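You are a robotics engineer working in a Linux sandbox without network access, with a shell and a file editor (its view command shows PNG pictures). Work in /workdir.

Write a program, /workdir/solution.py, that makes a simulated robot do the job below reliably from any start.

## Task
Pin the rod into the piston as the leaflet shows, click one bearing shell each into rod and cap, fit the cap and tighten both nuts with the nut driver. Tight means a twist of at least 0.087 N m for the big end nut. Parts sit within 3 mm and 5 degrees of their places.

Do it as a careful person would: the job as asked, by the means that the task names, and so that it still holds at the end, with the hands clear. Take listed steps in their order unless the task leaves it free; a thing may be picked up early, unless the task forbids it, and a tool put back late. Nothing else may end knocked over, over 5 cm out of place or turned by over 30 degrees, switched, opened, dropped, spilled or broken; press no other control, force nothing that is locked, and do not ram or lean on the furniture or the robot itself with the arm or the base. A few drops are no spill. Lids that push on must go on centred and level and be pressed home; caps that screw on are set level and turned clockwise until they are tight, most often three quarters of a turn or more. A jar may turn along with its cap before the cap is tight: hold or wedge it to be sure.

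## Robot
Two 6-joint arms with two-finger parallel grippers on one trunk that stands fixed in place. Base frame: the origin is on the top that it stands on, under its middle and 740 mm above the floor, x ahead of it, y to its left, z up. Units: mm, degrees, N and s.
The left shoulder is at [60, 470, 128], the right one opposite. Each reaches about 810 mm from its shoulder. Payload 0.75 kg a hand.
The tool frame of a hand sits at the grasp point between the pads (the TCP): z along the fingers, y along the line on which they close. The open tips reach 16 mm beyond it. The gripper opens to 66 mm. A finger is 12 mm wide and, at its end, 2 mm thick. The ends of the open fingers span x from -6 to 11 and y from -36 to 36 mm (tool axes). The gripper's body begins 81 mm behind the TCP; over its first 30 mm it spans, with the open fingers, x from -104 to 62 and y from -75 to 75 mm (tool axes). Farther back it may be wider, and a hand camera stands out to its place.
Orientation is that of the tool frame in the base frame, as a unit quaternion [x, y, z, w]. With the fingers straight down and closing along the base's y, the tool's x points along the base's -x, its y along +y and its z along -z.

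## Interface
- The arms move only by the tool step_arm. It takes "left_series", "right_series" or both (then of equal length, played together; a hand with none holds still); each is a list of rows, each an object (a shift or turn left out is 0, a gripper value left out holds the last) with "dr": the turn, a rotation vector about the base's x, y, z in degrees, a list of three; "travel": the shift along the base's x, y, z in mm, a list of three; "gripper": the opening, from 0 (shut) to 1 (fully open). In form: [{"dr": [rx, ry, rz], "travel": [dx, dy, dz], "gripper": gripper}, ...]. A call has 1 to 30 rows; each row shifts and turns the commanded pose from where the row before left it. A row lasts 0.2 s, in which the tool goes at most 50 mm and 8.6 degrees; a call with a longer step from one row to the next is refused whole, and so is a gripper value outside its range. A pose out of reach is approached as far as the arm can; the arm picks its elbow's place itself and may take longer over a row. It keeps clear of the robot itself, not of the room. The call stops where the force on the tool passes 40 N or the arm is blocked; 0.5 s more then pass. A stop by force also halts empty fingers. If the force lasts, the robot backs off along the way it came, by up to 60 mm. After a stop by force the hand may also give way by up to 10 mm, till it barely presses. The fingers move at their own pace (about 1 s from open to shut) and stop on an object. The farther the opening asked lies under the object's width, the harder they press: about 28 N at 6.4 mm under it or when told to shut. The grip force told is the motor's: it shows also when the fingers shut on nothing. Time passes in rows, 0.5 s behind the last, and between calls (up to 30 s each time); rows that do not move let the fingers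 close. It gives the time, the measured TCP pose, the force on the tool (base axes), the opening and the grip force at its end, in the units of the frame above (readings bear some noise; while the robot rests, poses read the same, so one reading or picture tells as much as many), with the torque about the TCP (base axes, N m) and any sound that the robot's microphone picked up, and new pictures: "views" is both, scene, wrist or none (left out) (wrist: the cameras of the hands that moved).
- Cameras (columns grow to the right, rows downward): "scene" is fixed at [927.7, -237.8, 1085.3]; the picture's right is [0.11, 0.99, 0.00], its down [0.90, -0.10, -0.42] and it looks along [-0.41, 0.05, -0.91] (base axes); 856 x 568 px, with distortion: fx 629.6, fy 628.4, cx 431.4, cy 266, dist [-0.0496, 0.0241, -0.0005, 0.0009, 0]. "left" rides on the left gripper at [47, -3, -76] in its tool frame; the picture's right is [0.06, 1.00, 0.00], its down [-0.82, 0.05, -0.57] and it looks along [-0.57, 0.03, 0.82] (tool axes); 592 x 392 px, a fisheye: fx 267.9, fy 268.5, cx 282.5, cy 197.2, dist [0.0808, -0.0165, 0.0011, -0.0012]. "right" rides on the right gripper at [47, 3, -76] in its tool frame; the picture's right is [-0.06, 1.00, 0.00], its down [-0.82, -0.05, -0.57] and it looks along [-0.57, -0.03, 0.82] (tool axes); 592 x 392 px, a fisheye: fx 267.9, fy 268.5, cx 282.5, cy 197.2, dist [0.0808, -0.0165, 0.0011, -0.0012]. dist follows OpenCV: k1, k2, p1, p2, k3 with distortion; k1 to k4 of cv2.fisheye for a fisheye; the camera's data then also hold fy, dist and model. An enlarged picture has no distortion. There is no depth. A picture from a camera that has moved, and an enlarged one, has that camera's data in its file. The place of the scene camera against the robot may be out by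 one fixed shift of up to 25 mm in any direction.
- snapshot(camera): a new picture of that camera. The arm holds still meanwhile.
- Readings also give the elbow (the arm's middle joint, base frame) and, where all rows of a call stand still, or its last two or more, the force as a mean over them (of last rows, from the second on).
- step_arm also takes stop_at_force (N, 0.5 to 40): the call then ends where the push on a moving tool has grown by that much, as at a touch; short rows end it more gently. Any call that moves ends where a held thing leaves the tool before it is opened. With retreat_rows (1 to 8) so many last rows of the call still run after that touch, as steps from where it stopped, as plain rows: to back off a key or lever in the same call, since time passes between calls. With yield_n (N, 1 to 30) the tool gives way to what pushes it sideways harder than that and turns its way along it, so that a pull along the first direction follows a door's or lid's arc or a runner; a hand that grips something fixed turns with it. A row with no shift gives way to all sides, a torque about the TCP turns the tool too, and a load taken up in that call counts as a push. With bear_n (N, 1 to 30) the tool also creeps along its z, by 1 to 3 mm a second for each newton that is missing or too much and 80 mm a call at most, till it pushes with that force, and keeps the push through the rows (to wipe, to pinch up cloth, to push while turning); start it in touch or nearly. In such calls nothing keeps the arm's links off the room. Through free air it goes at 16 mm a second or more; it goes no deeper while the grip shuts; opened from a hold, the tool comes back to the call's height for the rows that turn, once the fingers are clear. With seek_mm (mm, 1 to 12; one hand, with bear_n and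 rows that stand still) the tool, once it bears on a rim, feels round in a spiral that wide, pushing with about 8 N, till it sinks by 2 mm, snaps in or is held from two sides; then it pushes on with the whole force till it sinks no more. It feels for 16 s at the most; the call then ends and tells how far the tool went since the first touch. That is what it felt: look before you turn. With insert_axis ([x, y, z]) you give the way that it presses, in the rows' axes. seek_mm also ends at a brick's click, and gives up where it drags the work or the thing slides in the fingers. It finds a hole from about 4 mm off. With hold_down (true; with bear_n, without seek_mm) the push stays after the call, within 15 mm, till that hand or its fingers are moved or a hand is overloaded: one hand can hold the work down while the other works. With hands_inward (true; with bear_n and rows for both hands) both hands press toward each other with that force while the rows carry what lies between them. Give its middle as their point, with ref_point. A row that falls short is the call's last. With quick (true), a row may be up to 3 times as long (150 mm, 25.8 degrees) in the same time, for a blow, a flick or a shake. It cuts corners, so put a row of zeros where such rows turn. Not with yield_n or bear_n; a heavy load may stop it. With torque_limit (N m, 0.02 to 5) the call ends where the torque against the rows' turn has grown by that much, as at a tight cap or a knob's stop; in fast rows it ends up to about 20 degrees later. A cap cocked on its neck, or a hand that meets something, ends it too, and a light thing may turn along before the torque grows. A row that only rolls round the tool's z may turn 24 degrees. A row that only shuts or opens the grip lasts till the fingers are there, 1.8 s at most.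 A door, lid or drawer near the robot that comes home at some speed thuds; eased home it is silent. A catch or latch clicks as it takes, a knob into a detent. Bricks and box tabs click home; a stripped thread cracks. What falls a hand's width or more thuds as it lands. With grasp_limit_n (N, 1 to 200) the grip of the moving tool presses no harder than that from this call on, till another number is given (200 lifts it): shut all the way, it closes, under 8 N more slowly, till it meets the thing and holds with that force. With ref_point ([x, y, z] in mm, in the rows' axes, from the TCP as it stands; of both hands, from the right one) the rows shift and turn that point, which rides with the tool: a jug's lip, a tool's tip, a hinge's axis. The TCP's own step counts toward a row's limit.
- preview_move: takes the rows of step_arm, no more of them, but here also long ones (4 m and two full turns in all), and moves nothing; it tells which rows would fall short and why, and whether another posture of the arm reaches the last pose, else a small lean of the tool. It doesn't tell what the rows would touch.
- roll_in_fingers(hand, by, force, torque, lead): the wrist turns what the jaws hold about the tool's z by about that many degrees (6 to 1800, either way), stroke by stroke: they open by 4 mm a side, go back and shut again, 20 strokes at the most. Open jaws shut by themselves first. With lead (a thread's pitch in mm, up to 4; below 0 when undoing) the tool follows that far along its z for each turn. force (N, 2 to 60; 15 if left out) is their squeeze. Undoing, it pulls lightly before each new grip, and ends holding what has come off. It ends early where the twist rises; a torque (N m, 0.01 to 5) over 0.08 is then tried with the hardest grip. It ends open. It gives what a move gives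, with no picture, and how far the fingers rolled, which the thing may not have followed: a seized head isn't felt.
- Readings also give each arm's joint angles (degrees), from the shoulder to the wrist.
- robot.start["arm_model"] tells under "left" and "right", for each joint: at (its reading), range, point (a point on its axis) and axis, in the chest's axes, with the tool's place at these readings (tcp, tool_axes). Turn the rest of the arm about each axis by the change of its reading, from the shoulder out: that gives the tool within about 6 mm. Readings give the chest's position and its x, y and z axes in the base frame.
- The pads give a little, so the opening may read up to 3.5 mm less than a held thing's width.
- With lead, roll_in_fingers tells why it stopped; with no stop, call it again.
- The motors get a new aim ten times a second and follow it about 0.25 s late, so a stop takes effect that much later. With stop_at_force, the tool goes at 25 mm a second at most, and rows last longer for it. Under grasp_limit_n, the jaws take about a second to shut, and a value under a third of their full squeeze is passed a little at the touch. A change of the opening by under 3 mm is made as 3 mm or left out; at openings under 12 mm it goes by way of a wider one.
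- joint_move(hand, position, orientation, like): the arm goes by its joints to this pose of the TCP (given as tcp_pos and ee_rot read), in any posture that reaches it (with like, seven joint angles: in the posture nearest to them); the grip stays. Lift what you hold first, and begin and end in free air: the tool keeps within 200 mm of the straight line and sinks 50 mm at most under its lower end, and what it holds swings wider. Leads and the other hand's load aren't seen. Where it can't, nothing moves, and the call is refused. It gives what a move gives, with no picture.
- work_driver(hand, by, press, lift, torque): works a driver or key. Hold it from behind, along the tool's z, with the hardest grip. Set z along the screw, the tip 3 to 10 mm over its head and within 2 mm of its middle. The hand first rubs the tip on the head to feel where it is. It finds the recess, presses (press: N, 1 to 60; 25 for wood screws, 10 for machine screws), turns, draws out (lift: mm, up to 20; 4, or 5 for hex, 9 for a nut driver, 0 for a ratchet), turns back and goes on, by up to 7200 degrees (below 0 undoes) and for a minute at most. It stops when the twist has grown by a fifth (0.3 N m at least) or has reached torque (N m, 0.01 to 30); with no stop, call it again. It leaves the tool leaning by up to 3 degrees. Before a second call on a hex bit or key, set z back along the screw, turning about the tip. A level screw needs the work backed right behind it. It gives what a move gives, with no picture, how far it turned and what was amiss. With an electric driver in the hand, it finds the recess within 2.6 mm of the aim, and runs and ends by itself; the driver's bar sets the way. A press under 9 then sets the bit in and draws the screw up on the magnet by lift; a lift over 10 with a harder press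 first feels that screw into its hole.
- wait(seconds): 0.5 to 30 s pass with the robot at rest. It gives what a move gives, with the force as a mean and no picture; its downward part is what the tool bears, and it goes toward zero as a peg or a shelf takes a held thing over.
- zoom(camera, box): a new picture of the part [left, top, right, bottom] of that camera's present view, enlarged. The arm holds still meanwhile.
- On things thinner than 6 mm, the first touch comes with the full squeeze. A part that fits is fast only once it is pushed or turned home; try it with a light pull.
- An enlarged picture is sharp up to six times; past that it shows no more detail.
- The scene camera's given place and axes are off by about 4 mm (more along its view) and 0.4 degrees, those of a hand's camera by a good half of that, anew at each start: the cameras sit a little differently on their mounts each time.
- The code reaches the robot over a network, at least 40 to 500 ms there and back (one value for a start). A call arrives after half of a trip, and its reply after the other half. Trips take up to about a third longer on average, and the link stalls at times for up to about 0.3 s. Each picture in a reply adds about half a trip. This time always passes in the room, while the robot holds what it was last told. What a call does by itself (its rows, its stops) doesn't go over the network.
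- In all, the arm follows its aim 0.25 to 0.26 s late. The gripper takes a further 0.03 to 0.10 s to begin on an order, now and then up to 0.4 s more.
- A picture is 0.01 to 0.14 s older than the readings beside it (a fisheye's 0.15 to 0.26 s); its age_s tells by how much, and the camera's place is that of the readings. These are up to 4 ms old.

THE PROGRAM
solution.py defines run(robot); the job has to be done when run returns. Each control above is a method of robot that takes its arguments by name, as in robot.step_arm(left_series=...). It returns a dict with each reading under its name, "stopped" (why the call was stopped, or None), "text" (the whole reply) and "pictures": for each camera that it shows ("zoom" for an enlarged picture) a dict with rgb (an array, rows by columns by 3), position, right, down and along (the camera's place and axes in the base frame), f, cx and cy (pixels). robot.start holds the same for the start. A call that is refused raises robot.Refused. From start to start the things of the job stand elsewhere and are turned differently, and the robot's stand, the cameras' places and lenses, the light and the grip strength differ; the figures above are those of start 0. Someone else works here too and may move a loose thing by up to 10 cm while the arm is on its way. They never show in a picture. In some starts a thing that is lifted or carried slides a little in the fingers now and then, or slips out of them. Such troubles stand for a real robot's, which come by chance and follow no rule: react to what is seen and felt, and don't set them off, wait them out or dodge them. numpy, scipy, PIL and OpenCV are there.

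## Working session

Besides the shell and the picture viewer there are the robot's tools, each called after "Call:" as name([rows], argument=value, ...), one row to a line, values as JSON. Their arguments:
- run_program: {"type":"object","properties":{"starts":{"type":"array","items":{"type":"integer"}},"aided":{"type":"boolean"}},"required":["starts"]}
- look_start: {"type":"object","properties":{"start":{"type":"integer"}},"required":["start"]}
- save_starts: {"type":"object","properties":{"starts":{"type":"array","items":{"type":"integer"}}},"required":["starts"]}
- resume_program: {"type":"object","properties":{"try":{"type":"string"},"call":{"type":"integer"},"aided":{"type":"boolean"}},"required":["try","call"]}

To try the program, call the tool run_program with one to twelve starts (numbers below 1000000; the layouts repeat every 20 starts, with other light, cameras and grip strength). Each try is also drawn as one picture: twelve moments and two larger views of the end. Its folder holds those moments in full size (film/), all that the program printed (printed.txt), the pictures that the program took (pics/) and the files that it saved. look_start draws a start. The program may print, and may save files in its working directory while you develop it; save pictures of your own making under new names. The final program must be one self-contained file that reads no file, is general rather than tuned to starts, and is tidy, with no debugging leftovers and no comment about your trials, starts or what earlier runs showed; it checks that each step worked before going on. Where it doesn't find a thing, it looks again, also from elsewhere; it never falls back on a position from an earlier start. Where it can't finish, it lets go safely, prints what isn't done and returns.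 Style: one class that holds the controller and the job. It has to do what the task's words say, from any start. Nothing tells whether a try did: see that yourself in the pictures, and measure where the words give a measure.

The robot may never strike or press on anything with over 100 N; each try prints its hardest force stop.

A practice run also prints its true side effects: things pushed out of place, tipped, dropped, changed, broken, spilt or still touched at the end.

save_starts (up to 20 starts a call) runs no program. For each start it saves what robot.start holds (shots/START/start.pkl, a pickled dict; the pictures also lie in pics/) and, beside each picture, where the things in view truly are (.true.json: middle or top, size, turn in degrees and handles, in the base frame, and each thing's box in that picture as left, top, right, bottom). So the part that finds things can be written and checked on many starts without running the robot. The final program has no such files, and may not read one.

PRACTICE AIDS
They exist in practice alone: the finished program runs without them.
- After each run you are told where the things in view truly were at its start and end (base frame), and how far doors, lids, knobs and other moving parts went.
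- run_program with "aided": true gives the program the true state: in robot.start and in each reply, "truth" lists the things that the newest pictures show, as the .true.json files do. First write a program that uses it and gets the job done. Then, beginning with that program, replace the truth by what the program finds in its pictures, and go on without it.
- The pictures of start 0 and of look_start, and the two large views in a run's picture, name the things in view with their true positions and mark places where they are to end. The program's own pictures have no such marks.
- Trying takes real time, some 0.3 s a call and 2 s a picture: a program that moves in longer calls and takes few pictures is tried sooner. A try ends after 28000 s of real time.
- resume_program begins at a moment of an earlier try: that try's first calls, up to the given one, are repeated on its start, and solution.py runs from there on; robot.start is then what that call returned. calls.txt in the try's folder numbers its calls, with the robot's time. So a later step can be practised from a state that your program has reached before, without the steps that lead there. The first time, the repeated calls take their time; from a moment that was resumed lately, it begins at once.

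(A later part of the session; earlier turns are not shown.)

```bash
cd /workdir; sed -n 1,370p src/e_job.py
```

```text
# ---------------------------------------------------------------- the job

NUTS = ("nut 1", "nut 2")
PARTS = ("piston", "rod", "pin", "cap", "shell 1", "shell 2", "driver", *NUTS)
HOME_DOUBTS = {"piston": spread((0.3, 0.3, 0.1), (0.1, 0.1, 1)), "rod": spread((0.7, 0.7, 0.2), (0.4, 0.4, 1.5)),
               "pin": spread((1.5, 0.2, 0.2), (0.01, 0.2, 0.2)), "cap": spread((0.8, 0.8, 0.2), (1, 0.3, 1.5)),
               "shell 1": spread((0.8, 0.3, 0.3), (6, 1, 1)), "shell 2": spread((0.8, 0.3, 0.3), (6, 1, 1)),
               "driver": spread((0.5, 0.5, 0.1), (0.7, 0.7, 5))}
ARM_DOUBTS = {"base": spread((15, 15, 3), (0.4, 0.4, 1)), "joints": spread((1, 0.6, 0.6), (3.5, 2.2, 3.5)),
              "rest": spread(0.4, (0.17, 0.17, 0.3)), "camera": spread(2.2, 0.2)}
PARKING = {"left": np.array([-25.0, -20, 90, 0, 100, 0]), "right": np.array([25.0, -20, 90, 0, 100, 0])}
LEAST_MOVES = np.array([0.12, 0.15, 0.25, 0.45, 0.3, 0.45])
MOVE_NOISE = spread(0.45, 0.13)
FRICTION_DOUBT = np.diag([0.01, 0.04, 0.04, 0.04, 0.04, 0.04, 0.03, 0.05, 0.06, 0.04, 0.04, 0.04]) ** 2
TWIST_GRIP = 8  # N; on the six-sided handle this carries well over the twist that makes a nut tight
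HALVES, SIXTHS = spin(2, [0, 180]), spin(2, range(0, 360, 60))
FINGERTIPS = np.array([PAD + [0, 8, 0], PAD - [0, 8, 0], PAD - 15 * Z])


class Unfinished(Exception):
    """A step could not be done."""


def hand_poses(point, tilt, heading, roll=0, depth=5):
    """Poses of the tool whose pads have the point so deep between them, for each tilt from straight down."""
    out = spin(2, heading) @ spin(1, 180 - np.asarray(tilt, float)) @ spin(2, roll) @ pose(depth * Z - PAD)
    out[..., :3, 3] += point
    return out


def grips(width, gap, points, tilts, headings, depth=3, turns=(np.eye(4),), mirror=False, avoid=None, rolls=(0, 180),
          force=200):
    """Ways to hold a thing, in its own frame: how wide it is there, how far to open and the poses of the tool.

    Those that come near the boxes to avoid cost more.
    """
    poses = np.array([hand_poses(*choice, depth) for choice in itertools.product(points, tilts, headings, rolls)])
    if mirror:
        poses = np.r_[poses, np.diag([1, -1, 1, 1]) @ poses @ np.diag([1, -1, 1, 1])]
    poses = (np.array(turns)[:, None] @ poses).reshape(-1, 4, 4)
    room = np.full(len(poses), 2) if avoid is None else clearance(poses, hand_body(gap), obstacles([(np.eye(4), avoid)]), 2)
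    return Record(width=width, gap=gap, depth=depth, force=force, poses=poses, costs=short_of(room, 2, 0.6))


def only(grip, poses, costs):
    """The same kind of grip at just these poses."""
    return Record(**dict(vars(grip), poses=poses, costs=costs))


def handling(name, boxes):
    """How a part is handled: the grips that can put it in its place, and the relay grips that get it into one of those.

    A part with an upright pose is stood on the board in between; the others pass from hand to hand, leaning so far.
    """
    lean, upright = 180, None
    if name == "piston":
        final = relays = [grips(4.2, 13, [(-16.8, -28.3, 63.6)], (50, 52, 54, 56), [-29], turns=HALVES, mirror=True, rolls=[0])]
        upright = pose(-BOARD_TOP * Z)
    elif name == "rod":
        final = [grips(21.5, 30, [(0, 0, z) for z in (-56, -63, -70)], range(45, 86, 5), (0, 180), avoid=boxes)]
        relays, lean = [grips(20, 32, [(0, 0, -33)], range(0, 61, 5), (90, -90), depth=4, avoid=boxes)], 10
    elif name == "pin":
        final = [grips(18, 25, [(23.5, 0, 0)], range(20, 56, 5), [180], 4, spin(0, range(0, 360, 30)))]
        relays, lean = [grips(18, 25, [(x, 0, 0) for x in (0, 2, 4)], range(5, 36, 5), [0], 4, spin(0, range(-10, 26, 5)))], 90
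    elif name == "cap":
        final = relays = [grips(20, 30, [(0, -28.5, -12)], range(0, 141, 5), [90], turns=HALVES, avoid=boxes)]
    elif name == "driver":
        final = [grips(30.5, 44, [(0, 0, 52), (0, 0, 58)], (55, 60, 65), [0], 9, spin(2, range(0, 360, 30)), rolls=[0], force=14)]
        relays, lean = [grips(30.5, 44, [(0, 0, 54), (0, 0, 84)], range(50, 81, 10), [0], 9, SIXTHS, force=14)], 40
    elif name in NUTS:
        final = [grips(10, 18, [(0, 0, 7)], (44, 46, 48), [90], 2, SIXTHS, rolls=[0])]
        relays, upright = [grips(10, 18, [(0, 0, 7)], range(0, 46, 5), [90], 2, SIXTHS)], np.eye(4)
    else:
        final = [grips(20.4, 30, [(0, -21.1, 0.2)], range(0, 76, 5), [90], turns=HALVES),
                 grips(47, 53, [(x, 0, 0.5) for x in (-4, -8)], range(10, 61, 5), [0], turns=HALVES)]
        relays, lean = final[:1], 60
    return Record(final=final, relays=relays, lean=lean, upright=upright)


def pokes(point, way, tilts, headings):
    """Ways to press on a point of a thing with the shut fingertips, whose foremost corner then lies there."""
    out = grips(0, 0, [(0, 0, 0)], tilts, headings, -0.7)
    corners = out.poses[:, :3, 0] * 4.9
    out.poses[:, :3, 3] += point - corners * np.sign(corners @ way)[:, None]
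    return out


def clash(first, first_poses, second, second_poses):
    """How much each pair of grips on one thing gets in each other's way, also while one hand comes or goes."""
    boxes, cost = obstacles([(np.eye(4), hand_boxes(first.gap))]), 0
    for leaving, coming, want in ((0, 0, 6), (0, 40, 10), (35, 0, 10)):
        relative = np.linalg.inv(backed(first_poses, leaving))[:, None] @ backed(second_poses, coming)
        cost += short_of(clearance(relative, hand_body(second.gap), boxes, want), want, want / 4)
    return cost.reshape(len(first_poses), -1)


def between_pads(held, scale=1.0):
    """The doubt about a thing that the fingers hold at this pose."""
    C = carried(inv(pose(PAD - 4 * Z)) @ held)
    return C @ spread((0.7, 0.2, 0.7), (1.2, 2.5, 0.8)) @ C.T * scale ** 2


def backed(T, distance):
    """The pose of a tool that has backed away along its fingers."""
    return T @ pose(-distance * Z)


def screwed(angle):
    """The move of a nut that is turned clockwise by so many degrees."""
    return pose(-angle / 360 * PITCH * Z, -angle * Z)


def eased(count):
    """About so many shares of a way, up to 1, that start and end gently."""
    share = np.linspace(0, 1, int(count) + 2)[1:]
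    return share - 0.12 * np.sin(2 * np.pi * share)


def short_of(have, want, scale):
    return (np.maximum(want - have, 0) / scale) ** 2


class PistonJob:
    """Drives the two arms and builds the piston and rod."""

    def __init__(self, robot):
        self.robot = robot
        self.lenses = robot.start["pictures"]
        self.models = {"board": board_model(), "leaflet": leaflet_model(), "piston": piston_model(), "rod": rod_model(),
                       "pin": pin_model(), "cap": cap_model(), "shell 1": shell_model(), "shell 2": shell_model(),
                       "driver": driver_model(), "nut 1": nut_model(), "nut 2": nut_model()}
        self.handling = {name: handling(name, self.models[name].boxes) for name in PARTS}
        self.things = {name: Record(pose=pose(place), parent=None, shape=self.models[name].shape)
                       for name, place in {"board": (0, 0, 0), **HOMES}.items()}
        self.lost, self.clicks = set(), 0
        doubts = {**dict.fromkeys((*PARTS, "scene camera"), spread(1, 1)), **HOME_DOUBTS,
                  **{f"{side} {key}": doubt for side in SIDES for key, doubt in ARM_DOUBTS.items()}}
        self.slots = {name: slice(6 * k, 6 * k + 6) for k, name in enumerate(doubts)}
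        self.doubt = block_diag(*doubts.values())
        self.arms = {}
        for side in SIDES:
            posture = read_posture(robot.start, side)
            self.arms[side] = Record(posture=posture, command=tool_pose(side, posture - sag(posture)), base=np.eye(4),
                                     offsets=np.zeros(6), rest=np.zeros(6), bias=np.zeros(6), play=np.zeros(6),
                                     friction_doubt=FRICTION_DOUBT, grip=None)
            self.things[side] = Record(pose=np.eye(4), parent=None, shape=None)
            self.things[side + " camera"] = Record(pose=CAMERA_MOUNTS[side], parent=side, shape=None)
        self.take_in(robot.start)

    # ------------------------------------------------------------ what is known, and how well

    def take_in(self, reply):
        """Notes the readings of a reply, and whether the fingers still hold what they took."""
        self.clicks += "snap" in (reply.get("heard") or "")
        for side, arm in self.arms.items():
            self.note_posture(side, read_posture(reply, side))
            arm.gap = reply[side + "_finger_gap"]
            self.things[side].shape = hand_shape(round(arm.gap))
        for side, arm in self.arms.items():
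            name = self.load(side)
            if name and arm.gap < 0.45 * arm.grip.width:
                self.put(name, self.where(name), spread(1, 1))
                self.miss_thing(name, "slipped out of the fingers")
        return reply

    def miss_thing(self, name, how):
        self.lost.add(name)
        raise Unfinished(f"the {name} {how}")

    def note_posture(self, side, posture):
        """What the arm's model leaves unexplained is forgotten as the arm moves on."""
        arm = self.arms[side]
        kept = np.exp(-norm((posture - arm.posture) * LEVERS) / 200)
        self.forget(side + " rest", kept, ARM_DOUBTS["rest"])
        arm.posture, arm.rest = posture, arm.rest * kept
        kept = kept ** 0.25
        arm.bias, arm.play = arm.bias * kept, arm.play * kept
        arm.friction_doubt = kept ** 2 * arm.friction_doubt + (1 - kept ** 2) * FRICTION_DOUBT
        self.things[side].pose = self.true_pose(side, posture)

    def forget(self, name, kept, doubt):
        slot = self.slots[name]
        self.doubt[slot] *= kept
        self.doubt[:, slot] *= kept
        self.doubt[slot, slot] += (1 - kept ** 2) * doubt

    def true_pose(self, side, posture):
        arm = self.arms[side]
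        return arm.base @ tool_pose(side, posture + arm.offsets) @ pose(*arm.rest.reshape(2, 3))

    def posture(self, side, T):
        """The readings at which the tool truly has this pose."""
        arm = self.arms[side]
        return posture_for(side, inv(arm.base) @ T @ inv(pose(*arm.rest.reshape(2, 3)))) - arm.offsets

    def where(self, name):
        return world_pose(self.things, name)

    def holder(self, name):
        """The hand that carries a thing, or None."""
        return next((side for side in SIDES if side in lineage(self.things, name)), None)

    def load(self, side):
        """The part that a hand's fingers hold, or None."""
        return next((name for name in PARTS if name in self.things and self.things[name].parent == side), None)

    def offset(self, name, T):
        """The shift and the turn by which a thing is off a pose, in that pose's axes."""
        return twist_of(inv(T) @ self.where(name)).reshape(2, 3)

    def root(self, name):
        """The part that a thing is built onto, or the thing itself."""
        return [link for link in lineage(self.things, name) if link not in SIDES][-1]

    def twist_rows(self, name):
        """How the twist of a thing or a tool depends on all that is in doubt."""
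        rows = np.zeros((6, len(self.doubt)))
        if name in SIDES:
            posture = self.arms[name].posture + self.arms[name].offsets
            rows[:, self.slots[name + " base"]] = carried(tool_pose(name, posture))
            rows[:, self.slots[name + " joints"]] = jacobian(name, posture)
            name += " rest"
        rows[:, self.slots[name]] = np.eye(6)
        return rows

    def learn(self, result):
        """Takes in what a fit found out about its free things."""
        rows = np.concatenate([self.twist_rows(name) for name in result.poses])
        prior = rows @ self.doubt @ rows.T
        gain = np.linalg.solve(prior, rows @ self.doubt).T
        self.doubt = self.doubt - gain @ (prior - result.covariance) @ gain.T
        self.doubt = (self.doubt + self.doubt.T) / 2
        step = {name: (gain @ result.twists)[slot] for name, slot in self.slots.items()}
        for name in set(step) & set(self.things):
            self.things[name].pose = self.things[name].pose @ pose(*step[name].reshape(2, 3))
        for side, arm in self.arms.items():
            arm.base = arm.base @ pose(*step[side + " base"].reshape(2, 3))
            arm.offsets, arm.rest = arm.offsets + step[side + " joints"], arm.rest + step[side + " rest"]
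            self.things[side].pose = self.true_pose(side, arm.posture)

    def put(self, name, T, doubt, parent=None):
        """Notes that a thing has this pose on its parent, or in the world."""
        self.things[name] = Record(pose=T, parent=parent, shape=self.models[name].shape if name in self.models else None)
        slot = self.slots[name]
        self.doubt[slot], self.doubt[:, slot] = 0, 0
        self.doubt[slot, slot] = doubt

    def unsettle(self, name, doubt):
        """Notes that a thing may have shifted."""
        self.doubt[self.slots[name], self.slots[name]] += doubt

    def jolt(self, shift, turn):
        """Notes that the board may have slid, which moves both arms and the scene camera in its frame."""
        rows = np.zeros((len(self.doubt), 6))
        rows[self.slots["scene camera"]] = carried(self.where("scene camera"))
        for side, arm in self.arms.items():
            rows[self.slots[side + " base"]] = carried(arm.base)
        self.doubt += rows @ spread((shift, shift, 0), (0, 0, turn)) @ rows.T

    def rattle(self, name, place, doubt, kept):
        """Notes that a thing may have shifted within its play round a place, or that place turned by half a turn."""
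        T = self.things[name].pose
        place = place @ spin(2, 180 * (T[:3, 0] @ place[:3, 0] < 0))
        self.things[name].pose = place @ pose(*kept * twist_of(inv(place) @ T).reshape(2, 3))
        self.forget(name, kept, doubt)

    # ------------------------------------------------------------ looking

    def find_board(self, view):
        """Searches the whole scene picture for the board."""
        camera, before = camera_pose(view.picture), self.things.get("scene camera")
        things = {name: self.things[name] for name in ("board", *HOMES) if name == "board" or not before}
        found = []
        for board, _ in search_plane(view.picture, camera, things["board"].shape, np.eye(4), np.arange(280, 700, 10),
                                     np.arange(-240, 241, 10), np.arange(-75, 76, 3), 3, 4):
            things["scene camera"] = Record(pose=inv(board) @ camera, parent=None, shape=None)
            C = carried(things["scene camera"].pose)
            found.append(fit([view], things, ["scene camera"], C @ spread(12, (0.4, 0.4, 2)) @ C.T + spread(1, 0.3), set(things)))
        best = max(found, key=lambda result: result.score)
        if best.match["board"][0] < 0.4:
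            raise Unfinished("the parts board is not to be seen")
        slide = flattened(best.poses["scene camera"] @ inv(before.pose if before else camera))
        for side, arm in self.arms.items():
            arm.base = slide @ arm.base
            self.things[side].pose = self.true_pose(side, arm.posture)
        if before:
            before.pose = slide @ before.pose
        else:
            self.put("scene camera", best.poses["scene camera"], 4 * best.covariance)

    def follow_board(self):
        """Learns from the scene camera how far the board has slid."""
        view = self.view("scene")
        self.jolt(5, 1)
        result = self.match([view], (), ("board",), 3)
        if result.share < 0.55:
            self.find_board(view)
            result = self.match([view], (), ("board",), 3)
        self.learn(result)
        self.recognise([self.view("scene", box_points(np.array([(-90, 90, -170, 170, 0, 160)]), 999))], (), least=0.5)

    def find_leaflet(self, view):
        """Finds the leaflet, which stands where the elbows pass."""
        things = {name: self.things[name] for name in ("board", "scene camera")}
        found, C, shape = [], carried(LEAFLET_LEAN), self.models["leaflet"].shape
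        for T, _ in search_plane(view.picture, self.where("scene camera"), shape, LEAFLET_LEAN, np.arange(-500, -180, 8),
                                 np.arange(-300, 301, 8), np.arange(-40, 41, 2), 2, 6):
            things["leaflet"] = Record(pose=T, parent=None, shape=shape)
            found.append(fit([view], things, ["leaflet"], C @ spread((6, 6, 0.5), (0.1, 0.1, 1.5)) @ C.T, {"leaflet"}))
        T = max(found, key=lambda result: result.score).poses["leaflet"]
        self.things["leaflet"] = Record(pose=inv(self.where("scene camera")) @ T, parent="scene camera", shape=shape)

    def nut_spots(self, view, known):
        """The places where a view shows brass, the clearest first, but not that of the known nuts."""
        camera = self.where(view.carrier)
        spots = [(score, place) for ground in (BOARD_TOP, 0) for score, place in brass_spots(view.picture, camera, ground + 5)
                 if score > 0.3 and ground_at(place) == ground]
        taken, places = [self.where(name)[:3, 3] for name in known], []
        for _, place in sorted(spots, key=lambda spot: -spot[0]):
            if all(norm(np.cross(unit(place - camera[:3, 3]), other - place)) > 22 for other in taken + places):
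                places.append(place - 5 * Z)
        return places

    def spot_nuts(self, view):
        """Notes roughly where the nuts lie that are not known yet."""
        missing = [name for name in NUTS if name not in self.things]
        for name, place in zip(missing, missing and self.nut_spots(view, set(NUTS) - set(missing))):
            self.put(name, pose(place), spread((3, 3, 0.1), (0.1, 0.1, 15)))

    def find_mount(self, side, picture):
        """Learns from the hand's own fingers where its camera sits."""
        camera = side + " camera"
        things = {side: Record(pose=np.eye(4), parent=None, shape=finger_lines(self.arms[side].gap)),
                  camera: self.things[camera]}
        slot = self.slots[camera]
        result = fit([Record(picture=picture, carrier=camera, mount=np.eye(4))], things, [camera],
                     self.doubt[slot, slot], {side}, tries=100)
        if result.match[side][0] > 0.7:
            self.learn(result)
            self.unsettle(camera, spread(0.12, 0.02))

    def pause(self):
        """Lets the arms come to rest, since pictures are older than the readings."""
        self.take_in(self.robot.wait(seconds=0.5))

    def view(self, camera, points=None):
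        """A new picture of a camera, enlarged on these points of the world."""
        lens = self.lenses[camera]
        if points is None:
            picture = self.robot.snapshot(camera=camera)["pictures"][camera]
            picture = straightened(picture) if camera == "scene" else picture
        else:
            size = np.array(lens["rgb"].shape[1::-1])
            pixels = project(lens, apply(inv(self.where(camera + " camera")), points)).clip(0, size)
            half = np.maximum(np.ptp(pixels, axis=0).max() / 2 + 6, size / 12 if camera == "scene" else 55)
            half = np.minimum(half, size / 2 if camera == "scene" else 170)
            middle = ((pixels.min(0) + pixels.max(0)) / 2).clip(half, size - half)
            box = np.r_[middle - half, middle + half].round().astype(int).tolist()
            picture = self.robot.zoom(camera=camera, box=box)["pictures"]["zoom"]
        return Record(picture=picture, carrier=camera + " camera", mount=np.eye(4))

    def corners(self, name):
        return apply(self.where(name), box_points(self.models[name].boxes, 999))

    def match(self, views, names, marks, seeds):
        """Fits the named things, and the cameras to the marks; the share tells how well the worst of them shows."""
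        seen = [*names, *(view.carrier for view in views)]
        free = list(dict.fromkeys(link for name in seen for link in lineage(self.things, name)))
```

```bash
cd /workdir; sed -n 371,721p src/e_job.py
```

```text
        rows = np.concatenate([self.twist_rows(name) for name in free])
        prior, best = rows @ self.doubt @ rows.T, None
        for seed in range(seeds):
            result = fit(views, self.things, free, prior, {*names, *marks}, seed)
            best = result if best is None or result.score > best.score else best
            met = np.array([best.match.get(name, (0, 0)) for name in names or marks])
            best.share = met[:, 0].min() if names else met[:, 1].sum() / max(sum(met[:, 1] / met[:, 0].clip(0.01)), 1)
            if best.share > 0.75:
                break
        return best

    def recognise(self, views, names, marks=("board",), least=0.6):
        """Learns from the views if the named things all show as they should; returns those that do not."""
        for name in set(map(self.root, names)):
            self.unsettle(name, spread(0.06, 0.06))
        result = self.match(views, names, marks, 6)
        if result.share > least:
            self.learn(result)
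        return [name for name in names if result.match.get(name, (0, 0))[0] <= least]

    def rediscover(self, views, name, poses, doubt, parent=None, least=0.66):
        """Tries these poses for a thing, and takes the best if it shows as it should."""
        things, known, found = dict(self.things), self.doubt.copy(), []
        for T in poses:
            self.put(name, T, doubt(T), parent)
            found.append((self.match(views, [name], ("board",), 1), T))
        found = [(result, T) for result, T in found if result.share > least]
        if found:
            result, T = max(found, key=lambda pair: pair[0].share * np.sqrt(pair[0].match[name][1]))
            self.put(name, T, doubt(T), parent)
            self.learn(result)
            self.unsettle(name, doubt(T) / 4)
        else:
            self.things, self.doubt = things, known
        return bool(found)

    def find_in_hand(self, name):
        """Looks for a thing that has slid or turned between the pads."""
        side, held = self.things[name].parent, self.things[name].pose
        view = self.view(side, apply(self.things[side].pose, box_points(np.array([(-45, 45, -35, 35, -15, 45)]), 99)))
        plane, slides = pose(PAD - 4 * Z, (90, 0, 0)), np.arange(-20, 21, 1.0)
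        found = search_plane(view.picture, inv(plane) @ self.things[side + " camera"].pose, self.models[name].shape,
                             inv(plane) @ held, slides, slides, np.arange(-60, 61, 3), 2, 12,
                             [(self.things[side].shape, inv(plane))])
        return self.rediscover([view], name, [held] + [plane @ T for T, _ in found], lambda T: between_pads(T, 2), side)

    def look(self, cameras, names, points=None, marks=("board",), turns=()):
        """Takes enlarged pictures of the named things and learns where they are; tells whether they were there.

        The first of them may also have turned about its z by one of the turns.
        """
        self.pause()
        points = np.concatenate([self.corners(name) for name in names]) if points is None else points
        views = [self.view(camera, points) for camera in cameras]
        self.find_turn(views, names, marks, turns)
        astray = self.recognise(views, names, marks)
        if not astray:
            return True
        self.follow_board()
        for name in set(map(self.root, astray)):
            if self.things[name].parent in SIDES:
                self.find_in_hand(name)
            else:
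                self.unsettle(name, spread(1.2, 1.5))
        self.find_turn(views, names, marks, turns)
        return not self.recognise(views, names, marks)

    def find_turn(self, views, names, marks, turns):
        """Gives the first of the named things that one of the turns about its z which suits the views best."""
        thing, scores = self.things[names[0]], {}
        T = thing.pose
        for turn in turns:
            thing.pose = T @ spin(2, turn)
            scores[turn] = self.match(views, names, marks, 1).score
        thing.pose = T @ spin(2, max(scores, key=scores.get, default=0))

    def search(self, view, name, place, reach):
        """Looks in a view for a part that rests on the board or the table within reach of a place."""
        camera, shape, step = self.where(view.carrier), self.models[name].shape, reach / 22
        xs, ys = place[:2, None] + np.arange(-22, 23) * step
        tolerance = int(np.clip(round(0.5 * step * view.picture["f"] / norm(camera[:3, 3] - place)), 1, 6))
        found = []
        for ground in {ground_at((x, y)) for x in xs[::11] for y in ys[::11]}:
            for rest, period in RESTS[name.split()[0]]:
                size = np.linalg.norm(apply(rest, shape.points)[:, :2], axis=1).max()
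                yaws = np.arange(0, period, np.clip(np.degrees(step / size), 3, 10))
                found += [(score, T) for T, score in search_plane(view.picture, camera, shape, pose(ground * Z) @ rest,
                                                                  xs, ys, yaws, tolerance, 4) if ground_at(T[:3, 3]) == ground]

        def doubt(T):
            C = carried(pose(turn=turn_of(T)))
            return C @ spread((step + 0.7, step + 0.7, 0.2), (0.3, 0.3, 5)) @ C.T

        return self.rediscover([view], name, [T for _, T in sorted(found, key=lambda pair: -pair[0])[:8]], doubt, least=0.7)

    # ------------------------------------------------------------ moving

    def play(self, side, commands, gaps=(), **options):
        """Sends commanded postures as rows, some with a new gap; returns the last reply, early if a call was stopped."""
        arm, rows, gaps = self.arms[side], [], dict(gaps)
        for k, T in enumerate(tool_pose(side, np.array(commands))):
            travel, turn = T[:3, 3] - arm.command[:3, 3], turn_of(T @ inv(arm.command))
            count = int(max(norm(travel) / 48, norm(turn) / 8.3) / (3 if options.get("quick") else 1)) + 1
            travel, turn = np.round(travel / count, 1), np.round(turn / count, 2)
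            still = norm(travel) < 0.15 and norm(turn) < 0.025
            rows += [{} if still else {"travel": travel.tolist(), "dr": turn.tolist()} for _ in range(count)]
            if gaps.get(k) is not None:
                rows[-count]["gripper"] = float(np.clip(gaps[k] / 66, 0, 1))
            if not still:
                arm.command = pose(arm.command[:3, 3] + count * travel, turn_of(pose(turn=count * turn) @ arm.command))
        for part in np.array_split(rows, -(-len(rows) // 30)):
            reply = self.take_in(self.robot.step_arm(**{side + "_series": list(part)}, **options))
            if reply["stopped"]:
                arm.command = tool_pose(side, arm.posture)
                break
        return reply

    def holding(self, side, posture):
        """The command that just holds the arm and its load in a posture."""
        command = posture - sag(posture) + self.arms[side].bias
        for name, (weight, height) in LOADS.items():
            if self.holder(name) == side:
                middle = apply(inv(self.things[side].pose) @ self.where(name), height * Z)
                command += give(side, posture, weight * tool_pose(side, posture)[2, :3], middle)
        return command

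    def commands(self, side, way):
        """The commands that bring the joints to these postures in turn, in spite of their sag and friction."""
        arm = self.arms[side]
        moves = np.diff(np.r_[[arm.posture], way], axis=0)
        rest = np.array([self.holding(side, posture) for posture in way])
        return rest + np.sign(moves) * (slack(way, moves) + arm.play)

    def adapt(self, side, aim, moves):
        """Learns about sag and friction from how near a move through free air came to its aim."""
        arm, back = self.arms[side], np.linalg.inv(jacobian(side, aim))
        noise = back @ MOVE_NOISE @ back.T + np.diag(np.where(np.abs(moves) > 0.5 * LEAST_MOVES, 0.02, 0.15) ** 2)
        rows = np.c_[np.eye(6), np.diag(np.sign(moves))]
        gain = np.linalg.solve(rows @ arm.friction_doubt @ rows.T + noise, rows @ arm.friction_doubt).T
        step = gain @ (aim - arm.posture).clip(-1, 1)
        arm.bias, arm.play = arm.bias + step[:6], arm.play + step[6:]
        arm.friction_doubt = arm.friction_doubt - gain @ rows @ arm.friction_doubt + 0.03 * FRICTION_DOUBT

    def follow(self, side, corners, step, **options):
        """Goes through these postures at about step mm a row, easing in and out."""
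        corners = np.array([self.arms[side].posture, *corners])
        lengths = np.r_[0, np.cumsum(np.linalg.norm(np.diff(corners, axis=0) * LEVERS, axis=1))]
        share = eased(lengths[-1] / step * 1.3)
        way = np.array([np.interp(share * lengths[-1], lengths, joint) for joint in corners.T]).T
        return self.play(side, self.commands(side, way), **options)

    def command(self, side, posture):
        """Gives the joints a new command close to the last; this is more exact than rows are."""
        arm, T = self.arms[side], tool_pose(side, posture)
        if joint_room(posture) > 0:
            try:
                like = np.insert(posture * JOINT_SIGNS[side], 2, 0).tolist()
                reply = self.take_in(self.robot.joint_move(hand=side, position=T[:3, 3].tolist(), like=like,
                                                           orientation=Rotation.from_matrix(T[:3, :3]).as_quat().tolist()))
                arm.command = tool_pose(side, arm.posture) if reply["stopped"] else T
                return reply
            except self.robot.Refused:
                pass
        return self.play(side, np.linspace(posture_for(side, arm.command), posture, 3)[1:], yield_n=30)

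    def move(self, side, goal, push=None):
        """A short, straight move of the tool to a pose, through free air or with a push (N) on what it meets."""
        aim = self.posture(side, goal)
        moves = aim - self.arms[side].posture
        lead = 0 if push is None else give(side, aim, push @ goal[:3, :3])
        reply = self.command(side, self.commands(side, aim[None])[0] + lead)
        if push is None and not reply["stopped"]:
            self.adapt(side, aim, moves)
        return reply

    def glide(self, side, goal, step=12, push=None):
        """Goes straight to a pose in short moves, which keep closer to the line than a long one does."""
        start = self.things[side].pose
        twist = twist_of(inv(start) @ goal).reshape(2, 3)
        count = int(norm(twist[0]) / step) + 1
        for k in range(count):
            self.move(side, start @ pose(*twist * (k + 1) / count), push)

    def shove(self, side, goal, way, force, most, step=2.5):
        """Pushes on along a way to a pose, harder while that sticks; returns how far the tool stayed behind."""
        def behind():
            return (goal - self.things[side].pose)[:3, 3] @ way

        while behind() > 0.8 and force <= most:
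            rest = max(behind() - step, 0)
            self.move(side, pose(-rest * way) @ goal, force * way)
            force = max(force + np.clip(0.7 * (behind() - rest), -1, 2), 0)
        return behind()

    def widest_arc(self, sides, centre, tools, gap, without):
        """The longest clockwise stroke round the z of a centre: the hand, its first pose on the centre and the angle."""
        turns, arcs = spin(2, np.arange(0, -360, -5)), []
        for side, T in itertools.product(sides, tools):
            poses = centre @ turns @ T
            cost, postures = self.strain(side, poses, gap, without), self.posture(side, poses)
            good = (cost < 3.5) & (np.abs(postures - np.roll(postures, 1, 0)).max(1) < 25)
            for k in np.nonzero(good)[0]:
                count = int(np.cumprod(np.roll(good, -k)[:25]).sum())
                arcs.append((count - np.roll(cost, -k)[:count].mean(), side, turns[k] @ T, 5.0 * (count - 1)))
        if not arcs:
            raise Unfinished("no hand has room to turn there")
        return max(arcs, key=lambda arc: arc[0])[1:]

    def orbit(self, side, centre, T, angle, step):
        """The postures in which the tool swings clockwise round a stud, from its pose T on that, following the thread."""
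        turns = eased(abs(angle) / step) * angle
        return self.posture(side, np.array([centre @ screwed(turn) @ T for turn in turns]))

    def stroke(self, side, centre, T, angle, force, wide):
        """Shuts the fingers, swings them round a stud, opens them and swings back; returns their gap while shut."""
        way = self.orbit(side, centre, T, angle, 17)
        way = np.r_[way, way[-2::-1], [self.posture(side, centre @ T)]]
        out, back = np.split(self.commands(side, way), 2)
        arm = self.arms[side]
        self.play(side, [posture_for(side, arm.command), *out], {0: 20}, quick=True, grasp_limit_n=force)
        gap = arm.gap
        self.play(side, [posture_for(side, arm.command), *back], {0: wide}, quick=True, grasp_limit_n=200)
        return gap

    def bear(self, side, push=0 * Z, point=PAD):
        """Lets the arm rest where it is, or push from there with a point of the tool."""
        arm = self.arms[side]
        lead = give(side, arm.posture, push @ self.things[side].pose[:3, :3], point)
        return self.command(side, self.holding(side, arm.posture) + lead)

    def miss(self, side, goal, points):
        """How far these points of the tool are, in the world, from where they are at the goal."""
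        return apply(self.things[side].pose, points) - apply(goal, points)

    def settle(self, side, goal, way, tolerance=0.5, points=FINGERTIPS, tries=5):
        """Comes to a pose along a way, again and again till the points lie close to their places across that way."""
        arm, way = self.arms[side], unit(way)
        for attempt in range(tries):
            aim = self.posture(side, goal)
            moves = aim - self.posture(side, pose(-3 * way) @ goal)
            moves = np.where(moves < 0, -1, 1) * np.maximum(np.abs(moves), LEAST_MOVES)
            if attempt or (goal - self.things[side].pose)[:3, 3] @ way < 5:
                self.move(side, self.true_pose(side, aim - moves))
            self.move(side, goal)
            miss = self.miss(side, goal, points)
            miss = np.linalg.norm(miss - 0.6 * np.outer(miss @ way, way), axis=1).max()
            if miss < tolerance * (1 + 0.12 * attempt):
                break
        return miss

    def fingers(self, side, gap, force=200):
        """Opens or shuts the fingers; returns their gap."""
        self.take_in(self.robot.step_arm(**{side + "_series": [{"gripper": float(np.clip(gap / 66, 0, 1))}]},
                                         grasp_limit_n=force))
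        return self.arms[side].gap

    # ------------------------------------------------------------ keeping clear

    def surroundings(self, side, without=()):
        """The boxes that this arm has to keep out of."""
        other, base = OTHER[side], self.arms[side].base
        placed = [(self.where(name), self.models[name].boxes) for name in self.things if name in self.models
                  and self.holder(name) != side and not set(without) & set(lineage(self.things, name))]
        placed += [(base, ROOM_BOXES), (base @ pose(SHOULDERS[other]), FOOT_BOXES)]
        if "ground" not in without:
            placed.append((np.eye(4), GROUND_BOXES))
        if other not in without:
            placed += self.arm_boxes(other, self.arms[other].posture)
        return obstacles(placed)

    def arm_boxes(self, side, posture):
        arm = self.arms[side]
        placed = [(arm.base @ T, boxes) for T, boxes in zip(links(side, posture + arm.offsets), ARM_BOXES)]
        return placed + [(self.true_pose(side, posture), hand_boxes(arm.gap))]

    def travel(self, side, goal, gap=None, margin=20):
        """Goes to a pose or a posture through free air."""
        arm, boxes = self.arms[side], self.surroundings(side)
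        bodies = [(np.eye(4), hand_body(round(width))) for width in {arm.gap, arm.gap if gap is None else gap}]
        bodies += [(inv(self.things[side].pose) @ self.where(name), bundled(box_points(self.models[name].boxes, 9), 0.0))
                   for name in PARTS if name in self.things and self.holder(name) == side]

        def level(postures):
            """The piston hangs by the rim of its skirt, so it has to stay upright."""
            if self.load(side) != "piston":
                return postures
            held = self.things["piston"].pose
            return self.posture(side, flattened(self.true_pose(side, postures) @ held, 1) @ inv(held))

        def room(postures):
            postures = level(postures)
            tools = self.true_pose(side, postures)
            return np.min([arm_clearance(side, postures + arm.offsets, arm.base, boxes, margin + 1), 30 * joint_room(postures)]
                          + [clearance(tools @ T, body, boxes, margin + 1) for T, body in bodies], 0)

        goal = goal if goal.ndim == 1 else self.posture(side, goal)
        path = room(goal[None])[0] > 0.5 and joint_room(goal) > 0 and (
            plan_path(arm.posture, goal, room, margin) or plan_path(arm.posture, goal, room, margin / 3))
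        if not path:
            raise Unfinished(f"there is no free way for the {side} arm")
        way = level(np.concatenate([between(a, b, 14) for a, b in zip(path, path[1:])]))
        if self.follow(side, way, 30 if self.load(side) else 45, gaps={0: gap})["stopped"]:
            raise Unfinished(f"the {side} arm met something on its way")

    def park(self, side):
        if norm(self.arms[side].posture - PARKING[side]) > 5:
            self.travel(side, PARKING[side], margin=30)

    def strain(self, side, poses, gap, without=(), want=3, limit=60):
        """How awkward each pose of the tool is: near the end of a joint's range, or near something."""
        arm, boxes = self.arms[side], self.surroundings(side, (OTHER[side], *without))
        postures = self.posture(side, poses)
        room = joint_room(postures)
        cost = short_of(room, 30, 30) + short_of(room, 9, 5) + short_of(room, 1, 0.15) + short_of(poses[:, 2, 0], 0, 1)
        near = cost < limit
        if near.any():
            cost[near] += short_of(clearance(poses[near], hand_body(gap), boxes, want), want, want / 3.75)
            near = cost < limit
        if near.any():
            cost[near] += short_of(arm_clearance(side, postures[near] + arm.offsets, arm.base, boxes, 18), 18, 6)
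        return cost

    def viewpoint(self, side, spot, distance, swing=0, roll=0):
        """A pose from which a hand's camera sees a spot, and how awkward it is."""
        dice, out = np.random.default_rng(1), spot - apply(self.arms[side].base, SHOULDERS[side])
        heading = np.degrees(np.arctan2(out[1], out[0])) + swing + dice.normal(0, 12, 200)
        poses = hand_poses(spot, dice.uniform(15, 60, 200), heading, roll) @ pose((distance / 3, 0, -distance))
        cost = self.strain(side, poses, 66) + short_of(clearance(poses, hand_body(66), self.surroundings(side), 45), 45, 8)
        return poses[cost.argmin()], cost.min()

    def look_over(self, spot, distance):
        """Brings a free hand's camera to where it sees a spot; returns the hand, or None if neither gets there."""
        choices = [(*self.viewpoint(side, spot, distance, swing), side)
                   for side in SIDES if not self.load(side) for swing in (0, -40, 40)]
        T, cost, side = min(choices, key=lambda choice: choice[1])
        if cost < 30:
            self.park(OTHER[side])
            self.travel(side, T, gap=66, margin=30)
            self.pause()
            return side

    def calibrate(self, side):
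        """Learns how the arm's readings are off, from a few views of the board."""
        spot = np.array([-20, 60 if side == "left" else -60, 70])
        for distance, swing, roll in ((230, 0, 0), (200, 35, 30), (170, -35, -30), (150, 0, 0)):
            self.travel(side, self.viewpoint(side, spot, distance, swing, roll)[0], margin=35)
            self.pause()
            view = self.view(side)
            self.recognise([view], (), ("board", *HOMES))
            self.spot_nuts(view)
        self.park(side)
```

```bash
cd /workdir; cat src/f_steps.py
```

```text
    # ------------------------------------------------------------ taking and handing on

    def grip_costs(self, side, name, grip, places, way):
        """How awkward each grip is with the thing at each of the places, and shifted along its way from there."""
        poses = (np.array(places)[:, None] @ grip.poses).reshape(-1, 4, 4)
        cost = np.tile(grip.costs, len(places))
        for T, gap, want, weight in ((poses, grip.gap, 3, 1), (backed(poses, 40), grip.gap, 7, 0.6),
                                     *((pose(shift) @ poses, grip.width, 5, 0.6) for shift in way)):
            near = cost < 60
            cost[near] += weight * self.strain(side, T[near], round(gap), [name], want)
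            cost[~near] += 20
        return cost.reshape(len(places), -1)

    def grasp(self, side, name, grip, T):
        """Comes up to a thing, looks at it and shuts the fingers on it; T is the tool's pose in the thing's frame."""
        self.travel(side, backed(self.where(name) @ T, 40), gap=grip.gap)
        self.arms[side].grip = grip
        self.expect(name, self.look([side], [name]) or self.look([side, "scene"], [name]))
        self.move(side, backed(self.where(name) @ T, 16))
        self.look([side], [name])
        goal = self.where(name) @ T
        if grip.gap - grip.width < 10:
            self.settle(side, backed(goal, 11), goal[:3, 2], 0.8)
            self.move(side, backed(goal, 6))
        self.settle(side, goal, goal[:3, 2], 0.8)
        if abs(self.fingers(side, 0, grip.force) - grip.width + 1.5) > 2.8:
            self.unsettle(name, spread(1.5, 2))
            raise Unfinished(f"the fingers missed the {name}")
        pads = pose(PAD - grip.depth * Z)
        slip = twist_of(inv(goal @ pads) @ self.things[side].pose @ pads) * [1, 0, 1, 0.5, 1, 0]
        held = inv(T @ pads @ pose(*slip.reshape(2, 3)) @ inv(pads))
        self.put(name, held, between_pads(held), side)
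        self.reweigh(side)

    def expect(self, name, seen):
        """Breaks a step off if a thing was not seen where it should be."""
        if not seen:
            self.miss_thing(name, "is not where it should be")

    def reweigh(self, side):
        """Notes that the arm will sag differently now that it has taken or left a thing."""
        arm = self.arms[side]
        arm.friction_doubt = arm.friction_doubt + FRICTION_DOUBT

    def loosened(self, name):
        """Notes that a held thing may have shifted between the pads."""
        self.unsettle(name, between_pads(self.things[name].pose))

    def let_go(self, name, doubt, place=None, parent=None):
        """Lets go of a thing, which stays where it is or settles at a place on its new parent."""
        side = self.holder(name)
        if place is None:
            place = inv(self.where(parent)) @ self.where(name)
        self.put(name, place, doubt, parent)
        self.draw_back(side)

    def draw_back(self, side):
        """Opens the fingers and backs away along them."""
        self.bear(side)
        self.fingers(side, self.arms[side].grip.gap)
        self.reweigh(side)
        self.move(side, backed(self.things[side].pose, 35))
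        self.arms[side].grip = None

    def tool_for(self, name, T):
        """The pose of the tool that brings a held thing to this pose."""
        return T @ inv(self.where(name)) @ self.things[self.holder(name)].pose

    def hand_over(self, name, grip, costs):
        """Passes a thing in the air to the other hand, which takes it by a grip that costs little."""
        giver, dice, lean = self.holder(name), np.random.default_rng(0), self.handling[name].lean
        taker, held = OTHER[giver], inv(self.things[name].pose)
        costs = costs + clash(self.arms[giver].grip, held[None], grip, grip.poses)[0]
        choices = []
        for k in np.argsort(costs)[:6]:
            places = (spin(2, dice.uniform(0, 360, 2000)) @ spin(1, dice.uniform(0, lean, 2000))
                      @ spin(2, dice.uniform(0, 360, 2000)))
            places[:, :3, 3] = dice.uniform((330, -120, 260), (520, 120, 430), (2000, 3))
            places = self.arms[giver].base @ places
            ends = [(giver, places @ held), (taker, places @ grip.poses[k]), (taker, backed(places @ grip.poses[k], 40))]
            postures = np.array([self.posture(side, T) for side, T in ends])
            cost = short_of(joint_room(postures), 25, 10).sum(0)
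            cost += np.linalg.norm((postures[0] - self.arms[giver].posture) * LEVERS, axis=1) / 700
            good = np.argsort(cost)[:40]
            cost = costs[k] + cost[good] + sum(self.strain(side, T[good], 66, [name]) for side, T in ends)
            choices += [(c + self.crowding(taker, *postures[:, n]), k, places[n]) for c, n in sorted(zip(cost, good))[:10]]
        _, k, place = min(choices, key=lambda choice: choice[0])
        self.travel(giver, place @ held, margin=25)
        self.bear(giver)
        self.grasp(taker, name, grip, grip.poses[k])
        self.draw_back(giver)
        self.park(giver)
        self.expect(name, self.look([taker], [name]) or self.look([taker, "scene"], [name]))
        return k

    def crowding(self, side, others, *postures):
        """How near an arm in these postures comes to the other arm in its posture, the two hands apart."""
        arm, boxes = self.arms[side], self.arm_boxes(OTHER[side], others)
        room = np.minimum(arm_clearance(side, np.array(postures) + arm.offsets, arm.base, obstacles(boxes), 40),
                          clearance(self.true_pose(side, np.array(postures)), hand_body(66), obstacles(boxes[:2]), 40))
        return short_of(room, 40, 10).sum()

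    def free_spots(self, name, upright):
        """Poses in which a held thing could be put down on the board, and how awkward each is."""
        side, dice = self.holder(name), np.random.default_rng(0)
        held = only(self.arms[side].grip, inv(self.things[name].pose)[None], [0.0])
        spots = spin(2, dice.uniform(0, 360, 40000)) @ upright
        spots[:, :3, 3] += dice.uniform((-130, -300, BOARD_TOP), (70, 300, BOARD_TOP), (len(spots), 3))
        spots = spots[joint_room(self.posture(side, spots @ held.poses[0])) > 6]
        body = bundled(box_points(self.models[name].boxes, 18), 0.0)
        cost = short_of(clearance(spots, body, self.surroundings(side, (OTHER[side], "ground")), 20), 20, 4)
        spots, cost = spots[cost < 8][:1500], cost[cost < 8][:1500]
        cost += self.grip_costs(side, name, held, spots, [25 * Z])[:, 0]
        cost += self.effort(side, spots @ held.poses[0], self.arms[side].posture)
        good = np.argsort(cost)[:500]
        return spots[good], cost[good]

    def put_down(self, name, spot, upright):
        """Lowers a held thing onto the board and lets go of it."""
        side = self.holder(name)
        self.travel(side, self.tool_for(name, pose(25 * Z) @ spot))
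        self.look([side], [name])
        for height in (7, -1):
            self.advance(name, pose(height * Z) @ spot, -Z)
        C = carried(pose(turn=turn_of(spot)))
        place = flattened(self.where(name) @ inv(upright)) @ pose(BOARD_TOP * Z) @ upright
        self.let_go(name, C @ spread((1, 1, 0.3), (0.3, 0.3, 2)) @ C.T, place)

    def stand(self, name, endings):
        """Stands a held thing on the board where it is easy to take again for one of the endings."""
        upright = self.handling[name].upright
        spots, cost = self.free_spots(name, upright)
        retaking = []
        for ending in endings:
            few = np.argsort(ending.costs)[:6]
            grip = only(ending.grip, ending.grip.poses[few], ending.costs[few])
            retaking.append(self.grip_costs(ending.side, name, grip, spots, [25 * Z]) + (ending.side != self.holder(name))
                            + self.effort(ending.side, spots[:, None] @ grip.poses, ending.postures[few]))
        cost += np.concatenate(retaking, 1).min(1)
        self.check(cost.min() < 60, f"there is no place to stand the {name}")
        self.put_down(name, spots[cost.argmin()], upright)

    def lift(self, name, way):
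        """Lifts a thing that the fingers have just taken by these shifts, and sees how they hold it."""
        side = self.holder(name)
        start = self.things[side].pose
        self.move(side, pose(5 * unit(way[0])) @ start, 0 * Z)
        for shift in way:
            self.glide(side, pose(shift) @ start, 14)
        self.loosened(name)
        self.expect(name, self.look([side], [name]) or self.look([side, "scene"], [name]))

    def effort(self, side, poses, postures):
        """How far an arm has to go from poses to postures, as a cost; a wrist that must swing round counts the most."""
        moves = self.posture(side, poses.reshape(-1, 4, 4)).reshape(*poses.shape[:-2], 6) - postures
        return np.linalg.norm(moves * LEVERS, axis=-1) / 500 + short_of(150, np.abs(moves).max(-1), 30)

    def endings(self, name, kinds, places, before):
        """For each hand and kind of grip, what it costs at least to bring a thing to one of the places, and how."""
        out = []
        for side, grip in kinds:
            costs = self.grip_costs(side, name, grip, places, before)
            best = costs.argmin(0)
            out.append(Record(side=side, grip=grip, costs=costs.min(0), best=best,
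                              postures=self.posture(side, np.array(places)[best] @ grip.poses)))
        return out

    def choose(self, name, lift, places, before):
        """The easiest way to get a thing to one of the places: which hand takes it how, and whether it is handed on.

        The shifts of lift lead it off its place, those of before off the new one.
        """
        how, holder, here = self.handling[name], self.holder(name), self.where(name)
        endings = self.endings(name, itertools.product(SIDES, how.final), places, before)
        if holder:
            held = only(self.arms[holder].grip, inv(self.things[name].pose)[None], np.zeros(1))
            relays = [(holder, held)]
            direct = self.endings(name, relays * any(self.arms[holder].grip is kind for kind in how.final), places, before)
        else:
            relays, direct = itertools.product(SIDES, how.relays), endings

        def taking(side, grip):
            return np.zeros(1) if holder else self.grip_costs(side, name, grip, [here], lift)[0]

        options = [(ending.side, ending.grip, "direct", ending, taking(ending.side, ending.grip) + ending.costs
                    + self.effort(ending.side, here @ ending.grip.poses, ending.postures)) for ending in direct]
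        for side, grip in relays:
            costs = taking(side, grip)
            if how.upright is not None:
                options.append((side, grip, "stand", endings, costs + min(ending.costs.min() for ending in endings) + 12))
            for ending in endings:
                if how.upright is None and ending.side != side:
                    i, j = np.argsort(costs)[:24], np.argsort(ending.costs)[:24]
                    passing = np.full(len(costs), np.inf)
                    passing[i] = (ending.costs[j] + clash(grip, grip.poses[i], ending.grip, ending.grip.poses[j])).min(1)
                    options.append((side, grip, "pass", ending, costs + passing + 7))
        side, grip, way, then, costs = min(options, key=lambda option: option[-1].min())
        return Record(side=side, grip=grip, way=way, then=then, number=costs.argmin(), cost=costs.min())

    def fetch(self, name, lift, places, before):
        """Gets a thing into a hand that can bring it to one of the places; returns the hand and the place's number."""
        if name in self.lost:
            self.locate(name)
        for _ in range(4):
            plan = self.choose(name, lift, places, before)
            if plan.cost > 60:
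                break
            self.park(OTHER[plan.side])
            if not self.holder(name):
                self.grasp(plan.side, name, plan.grip, plan.grip.poses[plan.number])
                self.lift(name, lift)
            if plan.way == "direct":
                return plan.side, plan.then.best[plan.number]
            if plan.way == "pass":
                return plan.then.side, plan.then.best[self.hand_over(name, plan.then.grip, plan.then.costs)]
            self.stand(name, plan.then)
            lift = [25 * Z]
        raise Unfinished(f"no hand can bring the {name} to its place")

    def locate(self, name):
        """Finds a part that is not where it was, or whose place is known only roughly."""
        if self.holder(name):
            found = self.find_in_hand(name)
        elif name in NUTS:
            found = any(self.inspect(name, place) for place in self.nut_places(name))
        else:
            found = self.look(["scene"], [name])
        if not found:
            raise Unfinished(f"the {name} is not to be found")
        self.lost.discard(name)

    def inspect(self, name, place):
        """Looks for a small part from close by."""
        side = self.look_over(place, 80)
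        box = box_points(np.array([(-30, 30, -30, 30, 0, 15)]), 999)
        return side and self.search(self.view(side, place + box), name, place, 16)

    def nut_places(self, name):
        """The places where a nut may be: where it was, and then wherever brass shows in ever more views."""
        others = [other for other in NUTS if other != name and other in self.things]
        if name in self.things:
            place = self.where(name)[:3, 3]
            yield np.r_[place[:2], ground_at(place)]
        for side in SIDES:
            self.park(side)
        yield from self.nut_spots(self.view("scene"), others)[:3]
        for y, x in itertools.product((-90, 90, -260, 260), (-130, 90)):
            side = self.look_over(np.array([x, y, BOARD_TOP]), 190)
            yield from self.nut_spots(self.view(side), others)[:2] if side else ()

    def bring(self, name, T, way, points, tolerance=0.5):
        """Settles a held thing at a pose, so that these points of it lie true across the way."""
        return self.settle(self.holder(name), self.tool_for(name, T), way, tolerance, apply(self.things[name].pose, points))

    def advance(self, name, T, way, force=0):
        """Moves a held thing straight on to a pose; returns how far it stayed behind along the way."""
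        self.move(self.holder(name), self.tool_for(name, T), force * way)
        return (T - self.where(name))[:3, 3] @ way

    def feed(self, name, places, way, forces):
        """Moves a held thing on through these poses, pushing harder where it sticks; tells whether it came through."""
        forces = list(forces)
        for T in places:
            while self.advance(name, T, way, forces[0]) > 1.9:
                del forces[0]
                if not forces:
                    return False
        return True

    def handier(self, costs, poses):
        """The hand and the pose that cost least, given the costs of the poses for each hand; parks the other hand."""
        side = min(SIDES, key=lambda side: costs[side].min() + 2 * (norm(self.arms[side].posture - PARKING[side]) < 5))
        self.park(OTHER[side])
        return side, poses[costs[side].argmin()]

    def point_at(self, name, point, tilts):
        """Brings the shut fingertips of the handier arm over a point of a thing; returns the arm and its pose on the thing."""
        poses = pokes(apply(self.where(name), point), -Z, tilts, range(0, 360, 15)).poses
        side, T = self.handier({side: self.strain(side, pose(4 * Z) @ poses, 0, want=4)
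                                + self.strain(side, pose(25 * Z) @ poses, 0, want=12) for side in SIDES}, poses)
        self.travel(side, pose(25 * Z) @ T, gap=0)
        return side, inv(self.where(name)) @ T
```

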